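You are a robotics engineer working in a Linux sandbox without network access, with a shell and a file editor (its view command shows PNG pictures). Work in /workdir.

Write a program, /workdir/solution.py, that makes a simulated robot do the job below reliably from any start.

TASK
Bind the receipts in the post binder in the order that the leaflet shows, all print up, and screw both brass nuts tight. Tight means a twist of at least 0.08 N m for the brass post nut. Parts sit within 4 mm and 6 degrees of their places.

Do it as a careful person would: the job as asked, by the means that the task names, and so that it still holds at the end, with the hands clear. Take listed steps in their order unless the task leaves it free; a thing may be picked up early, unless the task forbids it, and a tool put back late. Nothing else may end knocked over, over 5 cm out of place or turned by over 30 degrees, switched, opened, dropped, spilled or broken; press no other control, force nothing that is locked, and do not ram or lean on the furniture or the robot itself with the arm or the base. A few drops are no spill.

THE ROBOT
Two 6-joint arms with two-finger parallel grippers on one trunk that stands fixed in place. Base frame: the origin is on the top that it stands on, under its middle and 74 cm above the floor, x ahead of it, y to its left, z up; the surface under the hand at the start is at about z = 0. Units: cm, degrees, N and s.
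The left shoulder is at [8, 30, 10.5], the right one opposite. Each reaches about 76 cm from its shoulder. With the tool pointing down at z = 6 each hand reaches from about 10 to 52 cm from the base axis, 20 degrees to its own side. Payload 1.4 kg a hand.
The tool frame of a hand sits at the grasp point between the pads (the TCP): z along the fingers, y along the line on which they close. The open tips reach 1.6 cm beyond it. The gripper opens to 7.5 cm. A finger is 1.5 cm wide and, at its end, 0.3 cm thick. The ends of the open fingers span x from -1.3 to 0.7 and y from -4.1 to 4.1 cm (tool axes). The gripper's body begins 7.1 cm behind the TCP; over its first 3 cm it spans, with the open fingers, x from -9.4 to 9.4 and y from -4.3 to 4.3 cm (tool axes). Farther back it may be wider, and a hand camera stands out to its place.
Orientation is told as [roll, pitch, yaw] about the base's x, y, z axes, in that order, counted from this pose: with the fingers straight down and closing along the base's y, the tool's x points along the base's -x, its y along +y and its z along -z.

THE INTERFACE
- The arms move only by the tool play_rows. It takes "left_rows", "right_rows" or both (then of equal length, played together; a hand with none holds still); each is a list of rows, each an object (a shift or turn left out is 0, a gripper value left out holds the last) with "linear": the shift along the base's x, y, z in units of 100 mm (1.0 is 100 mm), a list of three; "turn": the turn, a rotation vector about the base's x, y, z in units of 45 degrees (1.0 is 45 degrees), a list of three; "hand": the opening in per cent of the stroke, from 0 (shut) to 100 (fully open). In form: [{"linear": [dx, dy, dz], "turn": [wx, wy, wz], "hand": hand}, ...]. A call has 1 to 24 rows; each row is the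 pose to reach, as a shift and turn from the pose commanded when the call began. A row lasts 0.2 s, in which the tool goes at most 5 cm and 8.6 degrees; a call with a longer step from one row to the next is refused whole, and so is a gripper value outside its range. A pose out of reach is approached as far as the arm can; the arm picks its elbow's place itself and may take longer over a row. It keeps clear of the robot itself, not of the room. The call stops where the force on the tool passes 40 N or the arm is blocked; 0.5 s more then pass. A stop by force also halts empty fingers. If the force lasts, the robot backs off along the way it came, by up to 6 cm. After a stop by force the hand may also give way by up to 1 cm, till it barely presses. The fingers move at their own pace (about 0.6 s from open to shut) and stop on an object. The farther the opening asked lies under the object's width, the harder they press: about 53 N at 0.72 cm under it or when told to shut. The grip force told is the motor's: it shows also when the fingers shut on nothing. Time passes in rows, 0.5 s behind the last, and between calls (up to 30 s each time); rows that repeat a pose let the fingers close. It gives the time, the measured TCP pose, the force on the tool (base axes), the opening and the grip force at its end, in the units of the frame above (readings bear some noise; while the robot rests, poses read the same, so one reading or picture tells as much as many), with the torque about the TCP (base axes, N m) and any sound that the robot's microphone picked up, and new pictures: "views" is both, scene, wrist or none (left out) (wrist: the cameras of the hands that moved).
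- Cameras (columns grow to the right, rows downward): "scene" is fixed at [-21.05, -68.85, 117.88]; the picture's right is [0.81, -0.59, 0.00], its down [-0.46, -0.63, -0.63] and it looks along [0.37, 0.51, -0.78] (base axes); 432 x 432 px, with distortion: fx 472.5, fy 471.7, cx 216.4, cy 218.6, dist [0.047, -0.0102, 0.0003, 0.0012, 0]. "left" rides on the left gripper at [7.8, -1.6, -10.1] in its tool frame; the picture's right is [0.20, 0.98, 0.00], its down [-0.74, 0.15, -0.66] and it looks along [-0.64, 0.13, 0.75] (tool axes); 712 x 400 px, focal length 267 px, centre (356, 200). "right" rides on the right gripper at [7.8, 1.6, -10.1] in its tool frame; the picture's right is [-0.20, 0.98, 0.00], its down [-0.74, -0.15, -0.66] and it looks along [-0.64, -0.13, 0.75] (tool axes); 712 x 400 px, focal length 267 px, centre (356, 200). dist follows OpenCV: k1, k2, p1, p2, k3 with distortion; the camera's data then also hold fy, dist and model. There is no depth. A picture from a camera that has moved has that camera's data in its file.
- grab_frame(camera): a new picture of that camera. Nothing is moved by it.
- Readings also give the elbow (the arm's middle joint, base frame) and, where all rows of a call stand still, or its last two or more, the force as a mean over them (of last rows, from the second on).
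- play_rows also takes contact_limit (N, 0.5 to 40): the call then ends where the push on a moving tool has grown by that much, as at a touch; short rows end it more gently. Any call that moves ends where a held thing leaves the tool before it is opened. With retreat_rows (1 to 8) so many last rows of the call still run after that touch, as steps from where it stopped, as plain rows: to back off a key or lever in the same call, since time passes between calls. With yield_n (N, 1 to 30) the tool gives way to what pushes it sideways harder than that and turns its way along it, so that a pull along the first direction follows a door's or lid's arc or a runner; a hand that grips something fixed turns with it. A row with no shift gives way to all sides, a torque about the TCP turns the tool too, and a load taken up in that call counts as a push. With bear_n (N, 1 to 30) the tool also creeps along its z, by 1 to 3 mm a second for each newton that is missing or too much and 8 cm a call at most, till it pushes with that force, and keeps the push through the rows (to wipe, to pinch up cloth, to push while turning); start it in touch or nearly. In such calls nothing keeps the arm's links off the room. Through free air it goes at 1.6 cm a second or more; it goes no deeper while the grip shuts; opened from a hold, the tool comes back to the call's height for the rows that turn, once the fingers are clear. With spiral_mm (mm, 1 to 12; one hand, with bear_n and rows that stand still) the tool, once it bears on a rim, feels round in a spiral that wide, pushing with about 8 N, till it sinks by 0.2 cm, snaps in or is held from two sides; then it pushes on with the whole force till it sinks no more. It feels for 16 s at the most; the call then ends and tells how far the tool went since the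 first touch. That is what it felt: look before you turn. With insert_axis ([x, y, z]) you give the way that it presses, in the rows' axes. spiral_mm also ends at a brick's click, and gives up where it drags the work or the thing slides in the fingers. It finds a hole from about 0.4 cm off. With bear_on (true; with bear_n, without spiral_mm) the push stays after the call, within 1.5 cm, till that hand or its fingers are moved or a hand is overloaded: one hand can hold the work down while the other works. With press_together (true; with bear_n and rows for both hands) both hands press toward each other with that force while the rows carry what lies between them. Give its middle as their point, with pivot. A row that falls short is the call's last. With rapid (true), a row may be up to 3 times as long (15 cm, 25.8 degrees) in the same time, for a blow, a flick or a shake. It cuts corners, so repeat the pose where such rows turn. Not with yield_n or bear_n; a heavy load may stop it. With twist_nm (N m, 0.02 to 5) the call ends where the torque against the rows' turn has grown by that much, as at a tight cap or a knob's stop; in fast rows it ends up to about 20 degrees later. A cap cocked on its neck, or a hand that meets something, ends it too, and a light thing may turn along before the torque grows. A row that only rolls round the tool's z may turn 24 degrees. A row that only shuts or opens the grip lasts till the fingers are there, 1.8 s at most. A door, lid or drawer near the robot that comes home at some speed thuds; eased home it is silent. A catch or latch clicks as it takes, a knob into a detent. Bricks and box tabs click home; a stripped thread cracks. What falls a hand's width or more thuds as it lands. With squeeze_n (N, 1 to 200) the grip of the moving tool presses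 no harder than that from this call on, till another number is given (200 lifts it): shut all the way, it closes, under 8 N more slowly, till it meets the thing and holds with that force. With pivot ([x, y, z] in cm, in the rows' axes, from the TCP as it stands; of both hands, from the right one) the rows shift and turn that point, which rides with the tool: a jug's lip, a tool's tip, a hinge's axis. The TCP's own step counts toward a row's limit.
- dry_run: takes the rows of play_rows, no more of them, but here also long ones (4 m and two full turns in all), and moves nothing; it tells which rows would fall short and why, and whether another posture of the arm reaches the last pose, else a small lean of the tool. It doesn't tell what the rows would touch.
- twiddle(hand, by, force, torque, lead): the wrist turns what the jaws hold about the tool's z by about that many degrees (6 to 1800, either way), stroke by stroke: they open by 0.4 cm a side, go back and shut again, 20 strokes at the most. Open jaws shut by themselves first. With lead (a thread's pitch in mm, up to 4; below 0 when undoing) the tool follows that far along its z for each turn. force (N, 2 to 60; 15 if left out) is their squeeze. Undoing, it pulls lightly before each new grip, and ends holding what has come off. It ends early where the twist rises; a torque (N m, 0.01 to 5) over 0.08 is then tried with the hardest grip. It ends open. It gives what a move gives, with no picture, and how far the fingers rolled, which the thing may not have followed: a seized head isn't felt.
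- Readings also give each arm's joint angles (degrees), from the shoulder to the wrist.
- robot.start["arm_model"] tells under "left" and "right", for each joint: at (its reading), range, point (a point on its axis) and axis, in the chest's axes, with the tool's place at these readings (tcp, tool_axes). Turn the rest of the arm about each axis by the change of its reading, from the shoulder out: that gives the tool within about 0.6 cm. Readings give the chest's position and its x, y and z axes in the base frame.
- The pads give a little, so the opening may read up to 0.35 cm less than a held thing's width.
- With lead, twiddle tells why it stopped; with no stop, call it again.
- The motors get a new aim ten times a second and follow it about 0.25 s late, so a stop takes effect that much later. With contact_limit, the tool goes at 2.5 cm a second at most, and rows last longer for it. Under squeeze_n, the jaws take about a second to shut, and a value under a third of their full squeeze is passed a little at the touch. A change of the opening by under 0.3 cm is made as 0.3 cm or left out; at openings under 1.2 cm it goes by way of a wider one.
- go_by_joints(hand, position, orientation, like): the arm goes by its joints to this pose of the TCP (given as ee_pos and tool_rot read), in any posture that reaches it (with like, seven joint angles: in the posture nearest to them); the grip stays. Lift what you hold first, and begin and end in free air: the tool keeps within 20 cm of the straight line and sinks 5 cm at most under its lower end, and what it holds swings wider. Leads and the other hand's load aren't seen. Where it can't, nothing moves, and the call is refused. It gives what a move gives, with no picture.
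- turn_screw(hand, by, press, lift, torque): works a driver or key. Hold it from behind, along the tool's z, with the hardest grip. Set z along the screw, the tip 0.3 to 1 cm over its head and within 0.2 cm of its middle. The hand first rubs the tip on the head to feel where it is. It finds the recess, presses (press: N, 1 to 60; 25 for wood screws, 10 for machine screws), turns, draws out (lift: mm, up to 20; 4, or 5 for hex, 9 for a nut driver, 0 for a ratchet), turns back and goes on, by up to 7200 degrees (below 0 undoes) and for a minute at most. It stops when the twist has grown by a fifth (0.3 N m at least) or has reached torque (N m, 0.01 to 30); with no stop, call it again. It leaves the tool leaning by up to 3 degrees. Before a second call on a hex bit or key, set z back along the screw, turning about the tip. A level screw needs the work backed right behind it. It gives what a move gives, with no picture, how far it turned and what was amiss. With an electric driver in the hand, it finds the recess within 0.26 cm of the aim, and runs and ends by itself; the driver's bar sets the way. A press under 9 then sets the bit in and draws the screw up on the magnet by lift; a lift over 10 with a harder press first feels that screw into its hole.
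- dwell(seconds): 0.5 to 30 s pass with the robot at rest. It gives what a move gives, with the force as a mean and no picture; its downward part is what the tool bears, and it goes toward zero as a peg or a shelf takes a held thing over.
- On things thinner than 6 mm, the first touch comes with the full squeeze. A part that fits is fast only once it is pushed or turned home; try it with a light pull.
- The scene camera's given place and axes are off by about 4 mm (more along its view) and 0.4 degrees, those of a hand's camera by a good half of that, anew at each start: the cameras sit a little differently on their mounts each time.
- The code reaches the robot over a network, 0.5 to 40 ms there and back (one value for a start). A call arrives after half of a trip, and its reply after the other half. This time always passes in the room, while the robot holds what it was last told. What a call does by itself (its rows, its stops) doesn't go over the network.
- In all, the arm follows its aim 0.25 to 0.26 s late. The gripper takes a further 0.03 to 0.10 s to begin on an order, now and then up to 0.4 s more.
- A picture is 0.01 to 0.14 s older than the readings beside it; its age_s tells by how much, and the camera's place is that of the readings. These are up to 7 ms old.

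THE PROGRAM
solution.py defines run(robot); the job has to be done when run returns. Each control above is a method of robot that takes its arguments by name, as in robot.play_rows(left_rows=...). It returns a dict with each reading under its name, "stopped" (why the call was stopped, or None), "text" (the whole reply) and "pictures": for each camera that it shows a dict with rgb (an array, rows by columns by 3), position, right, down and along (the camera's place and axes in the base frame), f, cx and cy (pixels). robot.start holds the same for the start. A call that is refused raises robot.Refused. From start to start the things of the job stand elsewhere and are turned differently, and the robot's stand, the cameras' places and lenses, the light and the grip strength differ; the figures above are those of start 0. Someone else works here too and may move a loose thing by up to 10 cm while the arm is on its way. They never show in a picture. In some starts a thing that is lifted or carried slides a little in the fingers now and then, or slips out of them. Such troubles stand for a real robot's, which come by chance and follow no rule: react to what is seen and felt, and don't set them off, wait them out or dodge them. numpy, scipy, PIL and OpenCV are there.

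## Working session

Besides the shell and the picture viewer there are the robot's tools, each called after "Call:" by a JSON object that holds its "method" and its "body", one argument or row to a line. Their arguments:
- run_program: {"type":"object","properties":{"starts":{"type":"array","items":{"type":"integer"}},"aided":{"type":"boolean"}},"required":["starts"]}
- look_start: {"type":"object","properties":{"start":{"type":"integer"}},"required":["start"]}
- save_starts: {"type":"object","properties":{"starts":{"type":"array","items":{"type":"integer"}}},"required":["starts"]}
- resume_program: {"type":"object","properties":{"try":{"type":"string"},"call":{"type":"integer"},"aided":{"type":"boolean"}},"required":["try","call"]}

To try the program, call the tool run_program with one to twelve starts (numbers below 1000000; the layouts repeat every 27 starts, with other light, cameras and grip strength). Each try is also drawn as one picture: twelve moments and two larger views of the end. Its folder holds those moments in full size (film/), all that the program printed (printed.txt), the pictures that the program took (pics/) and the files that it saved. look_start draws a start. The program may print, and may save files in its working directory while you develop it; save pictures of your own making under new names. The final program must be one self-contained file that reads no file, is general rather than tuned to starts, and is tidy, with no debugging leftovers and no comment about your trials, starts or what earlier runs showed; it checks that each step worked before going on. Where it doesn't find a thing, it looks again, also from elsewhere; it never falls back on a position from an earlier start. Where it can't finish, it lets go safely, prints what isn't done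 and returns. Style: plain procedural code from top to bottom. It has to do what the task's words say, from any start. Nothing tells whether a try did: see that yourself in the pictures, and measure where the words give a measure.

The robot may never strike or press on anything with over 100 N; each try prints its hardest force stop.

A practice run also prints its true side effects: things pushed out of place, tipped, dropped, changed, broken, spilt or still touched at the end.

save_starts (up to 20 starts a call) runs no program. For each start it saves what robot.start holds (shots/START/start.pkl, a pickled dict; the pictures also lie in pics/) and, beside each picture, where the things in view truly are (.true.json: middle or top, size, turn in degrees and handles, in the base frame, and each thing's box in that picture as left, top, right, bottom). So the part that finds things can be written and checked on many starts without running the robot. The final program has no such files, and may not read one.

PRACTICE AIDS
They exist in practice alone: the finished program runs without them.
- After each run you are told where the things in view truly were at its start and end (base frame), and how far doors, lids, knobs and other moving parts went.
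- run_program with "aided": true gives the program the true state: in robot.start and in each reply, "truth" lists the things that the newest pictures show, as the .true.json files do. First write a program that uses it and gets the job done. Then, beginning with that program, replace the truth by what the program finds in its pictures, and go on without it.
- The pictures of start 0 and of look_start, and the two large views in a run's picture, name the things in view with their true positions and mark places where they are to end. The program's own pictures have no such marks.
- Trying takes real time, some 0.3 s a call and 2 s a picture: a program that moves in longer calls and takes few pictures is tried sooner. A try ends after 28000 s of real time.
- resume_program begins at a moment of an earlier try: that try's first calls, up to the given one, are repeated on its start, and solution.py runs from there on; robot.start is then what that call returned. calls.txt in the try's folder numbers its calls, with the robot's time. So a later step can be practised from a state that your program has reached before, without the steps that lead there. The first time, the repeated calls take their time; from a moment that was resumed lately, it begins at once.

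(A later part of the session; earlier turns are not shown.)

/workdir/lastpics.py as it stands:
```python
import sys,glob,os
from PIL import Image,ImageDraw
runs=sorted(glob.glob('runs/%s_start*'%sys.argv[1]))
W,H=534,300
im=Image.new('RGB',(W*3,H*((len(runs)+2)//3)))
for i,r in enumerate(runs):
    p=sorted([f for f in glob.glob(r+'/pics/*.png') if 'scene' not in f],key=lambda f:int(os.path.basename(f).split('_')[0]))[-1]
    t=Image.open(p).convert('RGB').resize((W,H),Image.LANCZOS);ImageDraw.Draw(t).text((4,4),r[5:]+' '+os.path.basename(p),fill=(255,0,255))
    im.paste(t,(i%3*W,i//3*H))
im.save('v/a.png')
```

View /workdir/v/a.png

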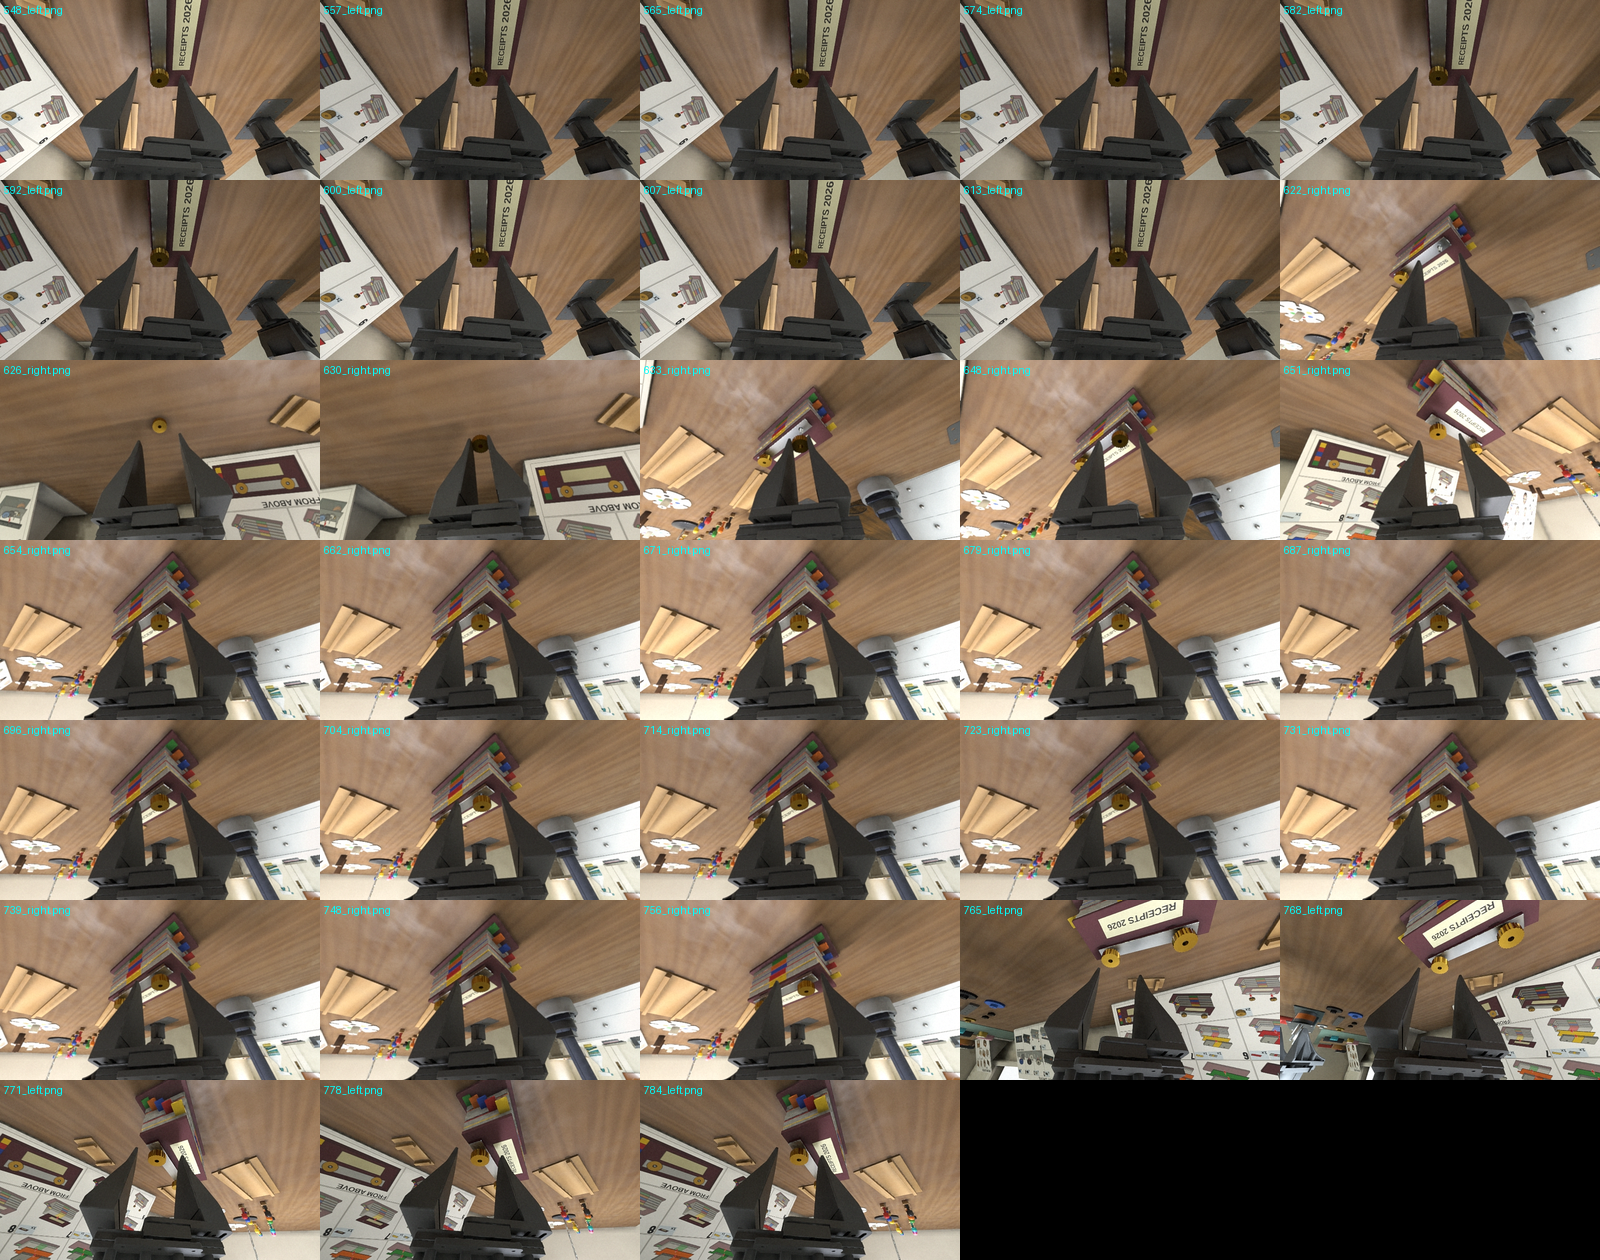

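Call:
{"method": "run_program", "body": {
  "starts": [541,543,545,547,548,550,552,554,556,559,561,564],
  "aided": false
}}

```text
start 541: the program ran to its end; ended at 1653 s after 733 calls; force stops 0; side effects: none; picture: runs/046_start541/film.png
truly, at the start (base frame, cm): green tab card middle [24.7, 29.6, 1.4], turned -8.0 degrees; green banded receipt bundle middle [41.0, -37.0, 0.5], turned 155.0 degrees; orange tab card middle [47.2, 21.8, 1.4], turned 0.0 degrees; orange banded receipt bundle middle [26.2, -25.8, 0.5], turned 9.0 degrees; blue tab card middle [22.2, 12.6, 1.4], turned -8.0 degrees; blue banded receipt bundle middle [22.1, -37.8, 0.5], turned -173.0 degrees; red tab card middle [47.2, 13.2, 1.4], turned 0.0 degrees; red banded receipt bundle middle [16.6, -10.9, 0.5], turned 36.0 degrees; yellow tab card middle [23.4, 21.1, 1.4], turned -8.0 degrees; yellow banded receipt bundle middle [47.8, -21.2, 0.5], turned 96.0 degrees; binder front cover middle [46.5, 30.4, 1.6], turned 0.0 degrees; steel clamp strip middle [42.1, -4.8, 1.6], turned -91.0 degrees; brass post nut middle [56.2, -33.6, 0.7], turned 38.0 degrees; brass post nut middle [50.9, -8.8, 0.7], turned -77.0 degrees; card rest middle [46.5, 21.8, 0.7], turned -90.0 degrees; small red stamp middle [30.5, 46.5, 2.9], turned -83.0 degrees
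truly, at the end (base frame, cm): green tab card middle [31.6, -2.3, 0.8], turned -96.0 degrees; green banded receipt bundle middle [31.7, -1.8, 1.3], turned -96.0 degrees; orange tab card middle [31.6, -2.3, 1.9], turned -96.0 degrees; orange banded receipt bundle middle [31.8, -1.8, 2.4], turned -96.0 degrees; blue tab card middle [31.6, -2.3, 3.0], turned -96.0 degrees; blue banded receipt bundle middle [31.8, -1.8, 3.5], turned -96.0 degrees; red banded receipt bundle middle [31.7, -1.6, 4.6], turned -96.0 degrees; yellow tab card middle [31.7, -2.5, 5.1], turned -96.0 degrees; yellow banded receipt bundle middle [31.8, -1.8, 5.7], turned -96.0 degrees; binder front cover middle [31.8, -1.6, 6.4], turned -96.0 degrees; steel clamp strip middle [33.4, -1.9, 6.9], turned -96.0 degrees; brass post nut middle [33.0, -5.9, 8.0], turned 57.0 degrees; brass post nut middle [33.8, 2.1, 8.0], turned -56.0 degrees; small black stamp middle [23.0, 46.5, 2.9], turned -83.0 degrees; small orange stamp middle [23.0, 53.5, 2.9], turned -90.0 degrees; small red stamp middle [30.5, 46.5, 2.9], turned -83.0 degrees
The receipts are bound and both nuts are tight.

start 543: the program ran to its end; ended at 1659 s after 730 calls; force stops 0; side effects: none; picture: runs/046_start543/film.png
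truly, at the start (base frame, cm): green tab card middle [21.7, 40.7, 1.4], turned -1.0 degrees; green banded receipt bundle middle [45.0, -14.8, 0.5], turned -4.0 degrees; orange tab card middle [46.5, 35.9, 1.4], turned -2.0 degrees; orange banded receipt bundle middle [17.3, -9.5, 0.5], turned -25.0 degrees; blue tab card middle [21.5, 23.5, 1.4], turned -1.0 degrees; blue banded receipt bundle middle [39.7, -29.4, 0.5], turned -108.0 degrees; red tab card middle [46.1, 27.3, 1.4], turned -2.0 degrees; red banded receipt bundle middle [54.6, -33.2, 0.5], turned -116.0 degrees; yellow tab card middle [21.6, 32.1, 1.4], turned -1.0 degrees; yellow banded receipt bundle middle [46.5, -7.2, 0.5], turned 0.0 degrees; binder front cover middle [46.1, 44.5, 1.6], turned -2.0 degrees; steel clamp strip middle [43.1, 4.1, 1.6], turned -110.0 degrees; brass post nut middle [22.2, -31.1, 0.7], turned -83.0 degrees; card rest middle [45.8, 35.9, 0.7], turned -92.0 degrees; card rest middle [20.9, 32.1, 0.7], turned -91.0 degrees; binder back board middle [32.5, 7.4, 4.1], turned -90.0 degrees
truly, at the end (base frame, cm): green tab card middle [32.2, 7.3, 0.8], turned -90.0 degrees; green banded receipt bundle middle [32.2, 7.9, 1.3], turned -91.0 degrees; orange tab card middle [32.2, 7.3, 1.9], turned -90.0 degrees; orange banded receipt bundle middle [32.3, 7.9, 2.4], turned -90.0 degrees; blue tab card middle [32.4, 7.2, 3.0], turned -90.0 degrees; blue banded receipt bundle middle [32.3, 7.9, 3.5], turned -91.0 degrees; red tab card middle [32.3, 7.2, 4.0], turned -91.0 degrees; red banded receipt bundle middle [32.3, 7.9, 4.6], turned -90.0 degrees; yellow tab card middle [32.3, 7.3, 5.1], turned -90.0 degrees; yellow banded receipt bundle middle [32.3, 8.0, 5.7],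 turned -90.0 degrees; binder front cover middle [32.4, 8.0, 6.4], turned -91.0 degrees; steel clamp strip middle [34.0, 8.0, 6.9], turned 90.0 degrees; brass post nut middle [34.0, 3.9, 8.0], turned 70.0 degrees; brass post nut middle [34.0, 11.9, 8.0], turned 65.0 degrees; small black stamp middle [23.0, 56.5, 2.9], turned -83.0 degrees; black gear middle [25.5, -53.0, 1.0], turned -90.0 degrees
second nut - it is not where it was
The receipts are bound and both nuts are tight.

start 545: the program ran to its end; ended at 1563 s after 688 calls; force stops 0; side effects: none; picture: runs/046_start545/film.png
truly, at the start (base frame, cm): green tab card middle [14.9, 61.0, 1.4], turned 23.0 degrees; green banded receipt bundle middle [48.3, -2.1, 0.5], turned -109.0 degrees; orange tab card middle [47.2, 51.8, 1.4], turned 0.0 degrees; orange banded receipt bundle middle [16.9, 11.4, 0.5], turned 12.0 degrees; blue tab card middle [21.6, 45.1, 1.4], turned 23.0 degrees; blue banded receipt bundle middle [33.4, -4.5, 0.5], turned -70.0 degrees; red tab card middle [47.2, 43.2, 1.4], turned 0.0 degrees; red banded receipt bundle middle [19.1, -10.2, 0.5], turned 140.0 degrees; yellow tab card middle [18.3, 53.1, 1.4], turned 23.0 degrees; yellow banded receipt bundle middle [42.5, 12.3, 0.5], turned 9.0 degrees; binder front cover middle [46.5, 60.4, 1.6], turned 0.0 degrees; steel clamp strip middle [40.6, 31.4, 1.6], turned -89.0 degrees; brass post nut middle [61.0, 2.0, 0.7], turned 165.0 degrees; brass post nut middle [51.4, -14.3, 0.7], turned -101.0 degrees; bar rest middle [40.6, 31.4, 0.7], turned -89.0 degrees; binder back board middle [32.5, 27.4, 4.1], turned -90.0 degrees
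truly, at the end (base frame, cm): green tab card middle [32.6, 26.8, 0.8], turned -93.0 degrees; green banded receipt bundle middle [32.7, 27.4, 1.3], turned -94.0 degrees; orange tab card middle [32.7, 26.7, 1.9], turned -94.0 degrees; orange banded receipt bundle middle [32.8, 27.4, 2.4], turned -93.0 degrees; blue tab card middle [32.7, 26.7, 3.0], turned -93.0 degrees; blue banded receipt bundle middle [32.7, 27.5, 3.5], turned -93.0 degrees; red tab card middle [32.7, 26.8, 4.0], turned -93.0 degrees; red banded receipt bundle middle [32.8, 27.4, 4.6], turned -93.0 degrees; yellow tab card middle [32.8, 26.8, 5.1], turned -94.0 degrees; yellow banded receipt bundle middle [32.7, 27.4, 5.7], turned -93.0 degrees; binder front cover middle [32.7, 27.4, 6.4], turned -93.0 degrees; steel clamp strip middle [34.4, 27.3, 6.9], turned 87.0 degrees; brass post nut middle [34.2, 23.3, 8.0], turned -152.0 degrees; brass post nut middle [34.7, 31.3, 8.0], turned -107.0 degrees; black gear middle [25.5, -33.0, 1.0], turned -90.0 degrees; card rest middle [17.6, 52.8, 0.7], turned -67.0 degrees
green bundle - another grip is needed
second nut - another grip is needed
The receipts are bound and both nuts are tight.

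start 547: the program ran to its end; ended at 1334 s after 583 calls; force stops 0; side effects: none; picture: runs/046_start547/film.png
truly, at the start (base frame, cm): green tab card middle [20.1, 49.8, 1.4], turned 3.0 degrees; green banded receipt bundle middle [17.9, -15.5, 0.5], turned -49.0 degrees; orange tab card middle [46.7, 43.2, 1.4], turned -5.0 degrees; orange banded receipt bundle middle [22.9, -3.7, 0.5], turned 174.0 degrees; blue tab card middle [21.1, 32.6, 1.4], turned 3.0 degrees; blue banded receipt bundle middle [35.8, -17.1, 0.5], turned 167.0 degrees; red tab card middle [46.0, 34.7, 1.4], turned -5.0 degrees; red banded receipt bundle middle [14.5, 11.7, 0.5], turned 42.0 degrees; yellow tab card middle [20.6, 41.2, 1.4], turned 3.0 degrees; yellow banded receipt bundle middle [45.8, 6.9, 0.5], turned -28.0 degrees; binder front cover middle [46.8, 51.9, 1.6], turned -5.0 degrees; steel clamp strip middle [45.1, 23.0, 1.6], turned -56.0 degrees; brass post nut middle [36.9, -3.7, 0.7], turned 48.0 degrees; brass post nut middle [46.5, -3.5, 0.7], turned 163.0 degrees; bar rest middle [45.1, 23.0, 0.7], turned -56.0 degrees; binder back board middle [32.5, 17.4, 4.1], turned -90.0 degrees
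truly, at the end (base frame, cm): green tab card middle [32.6, 17.2, 0.8], turned -92.0 degrees; green banded receipt bundle middle [32.6, 17.9, 1.3], turned -92.0 degrees; orange tab card middle [32.6, 17.2, 1.9], turned -91.0 degrees; orange banded receipt bundle middle [32.6, 17.9, 2.4], turned -92.0 degrees; blue tab card middle [32.6, 17.2, 3.0], turned -92.0 degrees; blue banded receipt bundle middle [32.6, 17.9, 3.5], turned -92.0 degrees; red tab card middle [32.6, 17.1, 4.0], turned -92.0 degrees; red banded receipt bundle middle [32.6, 17.9, 4.6], turned -91.0 degrees; yellow tab card middle [32.6, 17.2, 5.1], turned -92.0 degrees; yellow banded receipt bundle middle [32.7, 17.9, 5.7], turned -91.0 degrees; binder front cover middle [32.6, 17.9, 6.4], turned -92.0 degrees; steel clamp strip middle [34.3, 17.8, 6.9], turned -92.0 degrees; brass post nut middle [34.2, 13.8, 8.0], turned -47.0 degrees; brass post nut middle [34.5, 21.8, 8.0], turned -165.0 degrees; black gear middle [25.5, -43.0, 1.0], turned -90.0 degrees; card rest middle [19.9, 41.1, 0.7], turned -87.0 degrees
The receipts are bound and both nuts are tight.

start 548: the program ran to its end; ended at 1431 s after 616 calls; force stops 0; side effects: none; picture: runs/046_start548/film.png
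truly, at the start (base frame, cm): green tab card middle [28.7, 24.6, 1.4], turned 1.0 degrees; green banded receipt bundle middle [42.4, -37.5, 0.5], turned 12.0 degrees; orange tab card middle [47.2, 11.8, 1.4], turned 0.0 degrees; orange banded receipt bundle middle [40.9, -27.5, 0.5], turned 177.0 degrees; blue tab card middle [29.1, 7.4, 1.4], turned 1.0 degrees; blue banded receipt bundle middle [32.8, -51.4, 0.5], turned 162.0 degrees; red tab card middle [47.2, 3.2, 1.4], turned 0.0 degrees; red banded receipt bundle middle [23.4, -33.5, 0.5], turned -179.0 degrees; yellow tab card middle [28.9, 16.0, 1.4], turned 1.0 degrees; yellow banded receipt bundle middle [16.0, -13.9, 0.5], turned 6.0 degrees; binder front cover middle [46.5, 20.4, 1.6], turned 0.0 degrees; steel clamp strip middle [43.4, -15.1, 1.6], turned -114.0 degrees; brass post nut middle [12.4, -46.5, 0.7], turned 90.0 degrees; small red stamp middle [30.5, 36.5, 2.9], turned -83.0 degrees; small stamp wheel middle [45.0, 40.5, 1.5], turned -70.0 degrees; bar rest middle [43.4, -15.1, 0.7], turned -114.0 degrees
truly, at the end (base frame, cm): green banded receipt bundle middle [32.0, -11.5, 1.3], turned -90.0 degrees; orange tab card middle [32.0, -12.0, 1.9], turned -90.0 degrees; orange banded receipt bundle middle [32.0, -11.5, 2.4], turned -90.0 degrees; blue tab card middle [32.1, -12.2, 3.0], turned -90.0 degrees; blue banded receipt bundle middle [32.2, -11.4, 3.5], turned -90.0 degrees; red tab card middle [32.0, -12.1, 4.0], turned -90.0 degrees; red banded receipt bundle middle [32.1, -11.5, 4.6], turned -90.0 degrees; yellow tab card middle [32.1, -12.1, 5.1], turned -90.0 degrees; yellow banded receipt bundle middle [32.1, -11.5, 5.7], turned -90.0 degrees; binder front cover middle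 [32.2, -11.4, 6.4], turned -90.0 degrees; steel clamp strip middle [33.8, -11.4, 6.9], turned -90.0 degrees; brass post nut middle [33.8, -15.4, 8.0], turned -120.0 degrees; brass post nut middle [33.8, -7.4, 8.0], turned 18.0 degrees; small black stamp middle [23.0, 36.5, 2.9], turned -83.0 degrees; card rest middle [28.2, 16.0, 0.7], turned -89.0 degrees; black gear middle [25.5, -73.0, 1.0], turned -90.0 degrees
green card - another grip is needed
The receipts are bound and both nuts are tight.

start 550: the program ran to its end; ended at 1527 s after 664 calls; force stops 0; side effects: none; picture: runs/046_start550/film.png
truly, at the start (base frame, cm): green tab card middle [22.6, 42.3, 1.4], turned 11.0 degrees; green banded receipt bundle middle [41.0, -20.0, 0.5], turned -38.0 degrees; orange tab card middle [46.5, 32.5, 1.4], turned 3.0 degrees; orange banded receipt bundle middle [20.5, 10.2, 0.5], turned -48.0 degrees; blue tab card middle [25.8, 25.4, 1.4], turned 11.0 degrees; blue banded receipt bundle middle [45.0, -35.6, 0.5], turned -132.0 degrees; red tab card middle [47.0, 23.9, 1.4], turned 3.0 degrees; red banded receipt bundle middle [14.9, -16.9, 0.5], turned 156.0 degrees; yellow tab card middle [24.2, 33.8, 1.4], turned 11.0 degrees; yellow banded receipt bundle middle [45.8, -6.4, 0.5], turned 6.0 degrees; binder front cover middle [45.3, 41.0, 1.6], turned 3.0 degrees; steel clamp strip middle [45.8, 8.9, 1.6], turned -72.0 degrees; card rest middle [45.8, 32.4, 0.7], turned -87.0 degrees; card rest middle [23.6, 33.7, 0.7], turned -79.0 degrees; bar rest middle [45.8, 8.9, 0.7], turned -72.0 degrees; binder back board middle [32.5, 7.4, 4.1], turned -90.0 degrees
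truly, at the end (base frame, cm): green tab card middle [32.4, 7.4, 0.8], turned -92.0 degrees; green banded receipt bundle middle [32.4, 8.1, 1.3], turned -92.0 degrees; orange tab card middle [32.3, 7.4, 1.9], turned -93.0 degrees; orange banded receipt bundle middle [32.4, 8.1, 2.4], turned -93.0 degrees; blue tab card middle [32.3, 7.4, 3.0], turned -93.0 degrees; blue banded receipt bundle middle [32.5, 8.0, 3.5], turned -92.0 degrees; red tab card middle [32.5, 7.4, 4.0], turned -92.0 degrees; red banded receipt bundle middle [32.5, 8.1, 4.6], turned -92.0 degrees; yellow tab card middle [32.4, 7.4, 5.1], turned -93.0 degrees; yellow banded receipt bundle middle [32.4, 8.0, 5.7], turned -93.0 degrees; binder front cover middle [32.5, 8.0, 6.4], turned -93.0 degrees; steel clamp strip middle [34.1, 7.9, 6.9], turned -93.0 degrees; brass post nut middle [34.3, 11.9, 8.0], turned -9.0 degrees; brass post nut middle [33.9, 4.0, 8.0], turned -127.0 degrees; small black stamp middle [23.0, 56.5, 2.9], turned -83.0 degrees; black gear middle [25.5, -53.0, 1.0], turned -90.0 degrees
The receipts are bound and both nuts are tight.

start 552: the program ran to its end; ended at 1836 s after 841 calls; force stops 0; side effects: none; picture: runs/046_start552/film.png
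truly, at the start (base frame, cm): green tab card middle [22.2, 33.1, 1.4], turned 6.0 degrees; green banded receipt bundle middle [43.5, -30.9, 0.5], turned 118.0 degrees; orange tab card middle [47.2, 21.8, 1.4], turned 0.0 degrees; orange banded receipt bundle middle [25.6, -24.0, 0.5], turned -99.0 degrees; blue tab card middle [23.9, 16.0, 1.4], turned 6.0 degrees; blue banded receipt bundle middle [28.0, -40.5, 0.5], turned -91.0 degrees; red tab card middle [47.2, 13.2, 1.4], turned 0.0 degrees; red banded receipt bundle middle [18.1, -6.7, 0.5], turned -54.0 degrees; yellow tab card middle [23.1, 24.5, 1.4], turned 6.0 degrees; yellow banded receipt bundle middle [45.2, -13.7, 0.5], turned -25.0 degrees; binder front cover middle [46.5, 30.4, 1.6], turned 0.0 degrees; steel clamp strip middle [44.2, -1.0, 1.6], turned -65.0 degrees; brass post nut middle [43.2, -45.3, 0.7], turned 165.0 degrees; brass post nut middle [34.7, -35.0, 0.7], turned 76.0 degrees; card rest middle [46.5, 21.8, 0.7], turned -90.0 degrees; card rest middle [22.4, 24.5, 0.7], turned -84.0 degrees
truly, at the end (base frame, cm): green banded receipt bundle middle [32.3, -1.9, 1.3], turned -90.0 degrees; orange banded receipt bundle middle [32.3, -1.8, 2.4], turned -91.0 degrees; blue tab card middle [32.3, -2.4, 3.0], turned -91.0 degrees; blue banded receipt bundle middle [32.3, -1.9, 3.5], turned -91.0 degrees; red banded receipt bundle middle [32.3, -1.9, 4.6], turned -91.0 degrees; yellow banded receipt bundle middle [32.3, -1.9, 5.7], turned -91.0 degrees; binder front cover middle [32.3, -1.8, 6.4], turned -91.0 degrees; steel clamp strip middle [34.1, -1.9, 6.9], turned -91.0 degrees; brass post nut middle [34.0, -5.8, 8.0], turned -25.0 degrees; brass post nut middle [34.1, 2.2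, 8.0], turned -124.0 degrees; small black stamp middle [23.0, 46.5, 2.9], turned -83.0 degrees; small orange stamp middle [23.0, 53.5, 2.9], turned -90.0 degrees; small red stamp middle [30.5, 46.5, 2.9], turned -83.0 degrees; small blue stamp middle [30.5, 53.5, 2.9], turned -90.0 degrees; small green stamp middle [23.0, 60.5, 2.9], turned -97.0 degrees; black gear middle [25.5, -63.0, 1.0], turned -90.0 degrees
cover - the holes do not find the studs
strip - another grip is needed
first nut - it is not over the stud
The receipts are bound and both nuts are tight.

start 554: the program ran to its end; ended at 1639 s after 729 calls; force stops 0; side effects: none; picture: runs/046_start554/film.png
truly, at the start (base frame, cm): green tab card middle [17.2, 11.4, 1.4], turned 22.0 degrees; green banded receipt bundle middle [44.0, -44.8, 0.5], turned 73.0 degrees; orange tab card middle [47.2, 1.8, 1.4], turned 0.0 degrees; orange banded receipt bundle middle [29.6, -46.7, 0.5], turned 11.0 degrees; blue tab card middle [23.6, -4.6, 1.4], turned 22.0 degrees; blue banded receipt bundle middle [17.4, -56.3, 0.5], turned -2.0 degrees; red tab card middle [47.2, -6.8, 1.4], turned 0.0 degrees; yellow tab card middle [20.4, 3.4, 1.4], turned 22.0 degrees; yellow banded receipt bundle middle [59.1, -55.7, 0.5], turned 14.0 degrees; binder front cover middle [46.5, 10.4, 1.6], turned 0.0 degrees; steel clamp strip middle [41.9, -18.1, 1.6], turned -101.0 degrees; brass post nut middle [41.1, -31.1, 0.7], turned 87.0 degrees; brass post nut middle [47.6, -55.7, 0.7], turned -49.0 degrees; small stamp wheel middle [45.0, 30.5, 1.5], turned -70.0 degrees; small red stamp middle [30.5, 26.5, 2.9], turned -83.0 degrees; small blue stamp middle [30.5, 33.5, 2.9], turned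 -90.0 degrees
truly, at the end (base frame, cm): green banded receipt bundle middle [31.9, -21.5, 1.3], turned -91.0 degrees; orange banded receipt bundle middle [31.9, -21.5, 2.4], turned -91.0 degrees; blue banded receipt bundle middle [31.9, -21.6, 3.5], turned -91.0 degrees; red banded receipt bundle middle [32.0, -21.5, 4.6], turned -91.0 degrees; yellow banded receipt bundle middle [32.0, -21.6, 5.7], turned -91.0 degrees; binder front cover middle [31.9, -21.5, 6.4], turned -91.0 degrees; small blue stamp middle [30.5, 33.5, 2.9], turned -90.0 degrees; small orange stamp middle [23.0, 33.5, 2.9], turned -90.0 degrees; small red stamp middle [30.5, 26.5, 2.9], turned -83.0 degrees; small black stamp middle [23.0, 26.5, 2.9], turned -83.0 degrees; small yellow stamp middle [30.5, 40.5, 2.9], turned -97.0 degrees; small green stamp middle [23.0, 40.5, 2.9], turned -97.0 degrees; small stamp wheel middle [45.0, 30.5, 1.5], turned -70.0 degrees; carousel foot middle [33.5, 54.0, 10.4], turned -90.0 degrees; card rest middle [19.7, 3.3, 0.7], turned -69.0 degrees; binder back board middle [31.9, -22.1, 4.1], turned -91.0 degrees
orange card - another grip is needed
cover - another grip is needed
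first nut - it is not over the stud
The receipts are bound and both nuts are tight.

start 556: the program ran to its end; ended at 1498 s after 657 calls; force stops 0; side effects: none; picture: runs/046_start556/film.png
truly, at the start (base frame, cm): green tab card middle [27.0, 30.9, 1.4], turned -25.0 degrees; green banded receipt bundle middle [48.6, -26.6, 0.5], turned -97.0 degrees; orange tab card middle [47.8, 23.6, 1.4], turned -9.0 degrees; orange banded receipt bundle middle [23.5, -25.9, 0.5], turned -16.0 degrees; blue tab card middle [19.8, 15.3, 1.4], turned -25.0 degrees; blue banded receipt bundle middle [32.8, -45.3, 0.5], turned -98.0 degrees; red tab card middle [46.5, 15.1, 1.4], turned -9.0 degrees; red banded receipt bundle middle [15.3, -7.2, 0.5], turned -63.0 degrees; yellow tab card middle [23.4, 23.1, 1.4], turned -25.0 degrees; yellow banded receipt bundle middle [53.2, -42.0, 0.5], turned 9.0 degrees; binder front cover middle [48.4, 32.2, 1.6], turned -9.0 degrees; steel clamp strip middle [43.2, -1.1, 1.6], turned -100.0 degrees; brass post nut middle [41.6, -15.4, 0.7], turned -98.0 degrees; brass post nut middle [25.1, -3.4, 0.7], turned 5.0 degrees; card rest middle [47.1, 23.7, 0.7], turned -99.0 degrees; card rest middle [22.8, 23.4, 0.7], turned -115.0 degrees
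truly, at the end (base frame, cm): green tab card middle [32.3, -2.5, 0.8], turned -91.0 degrees; green banded receipt bundle middle [32.4, -1.9, 1.3], turned -91.0 degrees; orange tab card middle [32.4, -2.5, 1.9], turned -90.0 degrees; orange banded receipt bundle middle [32.4, -1.9, 2.4], turned -91.0 degrees; blue banded receipt bundle middle [32.3, -1.9, 3.5], turned -91.0 degrees; red tab card middle [32.3, -2.4, 4.0], turned -90.0 degrees; red banded receipt bundle middle [32.3, -1.9, 4.6], turned -90.0 degrees; yellow tab card middle [32.3, -2.4, 5.1], turned -91.0 degrees; yellow banded receipt bundle middle [32.3, -1.9, 5.7], turned -90.0 degrees; binder front cover middle [32.3, -1.9, 6.4], turned -90.0 degrees; steel clamp strip middle [34.0, -1.9, 6.9], turned -90.0 degrees; brass post nut middle [34.1, 2.2, 8.0], turned -106.0 degrees; brass post nut middle [34.0, -5.8, 8.0], turned 134.0 degrees; small black stamp middle [23.0, 46.5, 2.9], turned -83.0 degrees; small orange stamp middle [23.0, 53.5, 2.9], turned -90.0 degrees; small red stamp middle [30.5, 46.5, 2.9], turned -83.0 degrees
yellow bundle - a move was stopped
The receipts are bound and both nuts are tight.

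start 559: the program ran to its end; ended at 1574 s after 683 calls; force stops 0; side effects: none; picture: runs/046_start559/film.png
truly, at the start (base frame, cm): green tab card middle [27.9, 33.2, 1.4], turned -27.0 degrees; green banded receipt bundle middle [39.3, -29.8, 0.5], turned 16.0 degrees; orange tab card middle [47.2, 21.8, 1.4], turned 0.0 degrees; orange banded receipt bundle middle [20.9, -23.2, 0.5], turned -46.0 degrees; blue tab card middle [20.1, 17.9, 1.4], turned -27.0 degrees; blue banded receipt bundle middle [20.0, -42.6, 0.5], turned 2.0 degrees; red tab card middle [47.2, 13.2, 1.4], turned 0.0 degrees; red banded receipt bundle middle [16.6, -8.3, 0.5], turned -1.0 degrees; yellow tab card middle [24.0, 25.6, 1.4], turned -27.0 degrees; yellow banded receipt bundle middle [44.0, -17.8, 0.5], turned 158.0 degrees; binder front cover middle [46.5, 30.4, 1.6], turned 0.0 degrees; steel clamp strip middle [46.5, -2.1, 1.6], turned -92.0 degrees; brass post nut middle [32.0, -40.4, 0.7], turned -153.0 degrees; brass post nut middle [57.1, -36.4, 0.7], turned 144.0 degrees; card rest middle [46.5, 21.8, 0.7], turned -90.0 degrees; card rest middle [23.4, 25.9, 0.7], turned -117.0 degrees
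truly, at the end (base frame, cm): green banded receipt bundle middle [32.0, -2.0, 1.3], turned -93.0 degrees; orange tab card middle [32.0, -2.6, 1.9], turned -93.0 degrees; orange banded receipt bundle middle [32.1, -2.0, 2.4], turned -93.0 degrees; blue tab card middle [32.1, -2.6, 3.0], turned -93.0 degrees; blue banded receipt bundle middle [32.1, -2.0, 3.5], turned -93.0 degrees; red tab card middle [32.1, -2.6, 4.0], turned -93.0 degrees; red banded receipt bundle middle [32.1, -1.9, 4.6], turned -93.0 degrees; yellow tab card middle [32.0, -2.7, 5.1], turned -93.0 degrees; yellow banded receipt bundle middle [32.0, -2.0, 5.7], turned -93.0 degrees; binder front cover middle [32.0, -1.9, 6.4], turned -93.0 degrees; steel clamp strip middle [33.8, -2.1, 6.9], turned -93.0 degrees; brass post nut middle [34.0, 2.0, 8.0], turned 156.0 degrees; brass post nut middle [33.6, -6.0, 8.0], turned -170.0 degrees; small black stamp middle [23.0, 46.5, 2.9], turned -83.0 degrees; small orange stamp middle [23.0, 53.5, 2.9], turned -90.0 degrees; small red stamp middle [30.5, 46.5, 2.9], turned -83.0 degrees
The receipts are bound and both nuts are tight.

start 561: the program ran to its end; ended at 1446 s after 611 calls; force stops 1, the hardest at 40 N; side effects: none; picture: runs/046_start561/film.png
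truly, at the start (base frame, cm): green tab card middle [20.9, 6.5, 1.4], turned -12.0 degrees; green banded receipt bundle middle [46.2, -46.5, 0.5], turned 0.0 degrees; orange tab card middle [47.2, 1.8, 1.4], turned 0.0 degrees; orange banded receipt bundle middle [19.7, -42.6, 0.5], turned 152.0 degrees; blue tab card middle [17.4, -10.3, 1.4], turned -12.0 degrees; blue banded receipt bundle middle [43.4, -58.7, 0.5], turned 53.0 degrees; red tab card middle [47.2, -6.8, 1.4], turned 0.0 degrees; red banded receipt bundle middle [19.2, -29.4, 0.5], turned 168.0 degrees; yellow tab card middle [19.1, -1.9, 1.4], turned -12.0 degrees; yellow banded receipt bundle middle [18.7, -60.8, 0.5], turned 32.0 degrees; binder front cover middle [46.5, 10.4, 1.6], turned 0.0 degrees; steel clamp strip middle [48.0, -30.0, 1.6], turned -74.0 degrees; brass post nut middle [55.7, -55.9, 0.7], turned 108.0 degrees; brass post nut middle [44.5, -19.8, 0.7], turned 60.0 degrees; small stamp wheel middle [45.0, 30.5, 1.5], turned -70.0 degrees; small blue stamp middle [30.5, 33.5, 2.9], turned -90.0 degrees
truly, at the end (base frame, cm): green tab card middle [32.3, -22.8, 0.8], turned -90.0 degrees; green banded receipt bundle middle [32.3, -22.1, 1.3], turned -90.0 degrees; orange banded receipt bundle middle [32.3, -22.1, 2.4], turned -91.0 degrees; blue banded receipt bundle middle [32.4, -22.0, 3.5], turned -90.0 degrees; red tab card middle [32.4, -22.6, 4.0], turned -90.0 degrees; red banded receipt bundle middle [32.3, -22.1, 4.6], turned -90.0 degrees; yellow banded receipt bundle middle [32.4, -22.0, 5.7], turned -90.0 degrees; binder front cover middle [32.3, -21.9, 6.4], turned -90.0 degrees; steel clamp strip middle [34.1, -22.0, 6.9], turned 90.0 degrees; brass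 post nut middle [34.1, -18.0, 8.0], turned 150.0 degrees; brass post nut middle [34.1, -26.0, 8.0], turned 45.0 degrees; small orange stamp middle [23.0, 33.5, 2.9], turned -90.0 degrees; small blue stamp middle [30.5, 33.5, 2.9], turned -90.0 degrees; small green stamp middle [23.0, 40.5, 2.9], turned -97.0 degrees; small yellow stamp middle [30.5, 40.5, 2.9], turned -97.0 degrees; small stamp wheel middle [45.0, 30.5, 1.5], turned -70.0 degrees
The receipts are bound and both nuts are tight.

start 564: the program ran to its end; ended at 712 s after 367 calls; force stops 0; side effects: none; picture: runs/046_start564/film.png
truly, at the start (base frame, cm): green tab card middle [20.6, 37.3, 1.4], turned -8.0 degrees; green banded receipt bundle middle [50.8, -19.7, 0.5], turned 172.0 degrees; orange tab card middle [47.2, 31.8, 1.4], turned 0.0 degrees; orange banded receipt bundle middle [35.9, -10.6, 0.5], turned 51.0 degrees; blue tab card middle [18.1, 20.3, 1.4], turned -8.0 degrees; blue banded receipt bundle middle [23.3, -32.3, 0.5], turned 130.0 degrees; red tab card middle [47.2, 23.2, 1.4], turned 0.0 degrees; red banded receipt bundle middle [15.1, -1.0, 0.5], turned 102.0 degrees; yellow tab card middle [19.4, 28.8, 1.4], turned -8.0 degrees; yellow banded receipt bundle middle [53.2, -32.8, 0.5], turned -162.0 degrees; binder front cover middle [46.5, 40.4, 1.6], turned 0.0 degrees; steel clamp strip middle [50.4, 10.5, 1.6], turned -82.0 degrees; brass post nut middle [19.2, -19.2, 0.7], turned 153.0 degrees; brass post nut middle [40.9, -35.7, 0.7], turned 130.0 degrees; card rest middle [46.5, 31.8, 0.7], turned -90.0 degrees; card rest middle [18.7, 28.9, 0.7], turned -98.0 degrees
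truly, at the end (base frame, cm): green tab card middle [32.3, 7.4, 0.8], turned -90.0 degrees; green banded receipt bundle middle [32.5, 7.9, 1.3], turned -90.0 degrees; orange tab card middle [32.4, 7.4, 1.9], turned -90.0 degrees; orange banded receipt bundle middle [32.3, 8.0, 2.4], turned -90.0 degrees; blue tab card middle [32.3, 7.4, 3.0], turned -91.0 degrees; blue banded receipt bundle middle [32.4, 8.0, 3.5], turned -90.0 degrees; red tab card middle [32.3, 7.3, 4.0], turned -90.0 degrees; red banded receipt bundle middle [9.6, 3.0, 0.5], turned 103.0 degrees; yellow tab card middle [19.3, 29.0, 1.4], turned -8.0 degrees; yellow banded receipt bundle middle [53.2, -32.8, 0.5], turned -162.0 degrees; binder front cover middle [46.5, 40.4, 1.6], turned 0.0 degrees; steel clamp strip middle [50.4, 10.5, 1.6], turned -82.0 degrees; brass post nut middle [19.2, -19.2, 0.7], turned 153.0 degrees; brass post nut middle [40.9, -35.7, 0.7], turned 130.0 degrees; small black stamp middle [23.0, 56.5, 2.9], turned -83.0 degrees; black gear middle [25.5, -53.0, 1.0], turned -90.0 degrees
red bundle - another grip is needed
red bundle - another grip is needed
red bundle - a move was stopped
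red bundle - another grip is needed
red bundle - a move was stopped
red bundle - another grip is needed
red bundle - a move was stopped
red bundle - a move was stopped
red bundle - a move was stopped
red bundle - another grip is needed
red bundle - a move was stopped
red bundle - a move was stopped
Not done: red bundle is not on the posts; yellow card is not on the posts; yellow bundle is not on the posts; cover is not on the posts; strip is not on the posts; first nut is not on the posts; second nut is not on the posts
```

```bash
cd /workdir && python3 lastpics.py 046 && cp v/a.png v/b.png && ls runs/046_start564/pics/*.png | sed 's/.*\///' | sort -n | tr '\n' ' ' | cut -c1-1500
```

```text
000_left.png 000_right.png 000_scene.png 010_left.png 012_left.png 015_left.png 019_right.png 022_right.png 025_right.png 027_right.png 030_right.png 034_left.png 038_right.png 041_right.png 043_right.png 046_right.png 048_right.png 051_right.png 053_right.png 057_left.png 061_left.png 065_left.png 070_left.png 072_left.png 080_left.png 086_left.png 090_left.png 095_right.png 099_right.png 103_right.png 108_right.png 111_right.png 118_right.png 122_right.png 128_left.png 132_left.png 136_left.png 139_left.png 145_left.png 151_left.png 155_left.png 158_left.png 163_left.png 167_left.png 171_left.png 177_left.png 184_left.png 188_left.png 193_left.png 195_left.png 198_left.png 205_left.png 214_left.png 218_left.png 223_left.png 226_left.png 231_left.png 236_left.png 242_right.png 247_right.png 251_right.png 254_right.png 258_right.png 263_right.png 268_left.png 272_left.png 277_left.png 279_left.png 283_left.png 288_left.png 292_right.png 295_right.png 303_left.png 306_left.png 312_left.png 315_left.png 323_left.png 326_left.png 332_left.png 335_left.png 343_left.png 346_left.png 352_left.png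 356_left.png 363_left.png 366_left.png 373_left.png 377_left.png 384_left.png 387_left.png 393_left.png 397_left.png 404_left.png 407_left.png 
```

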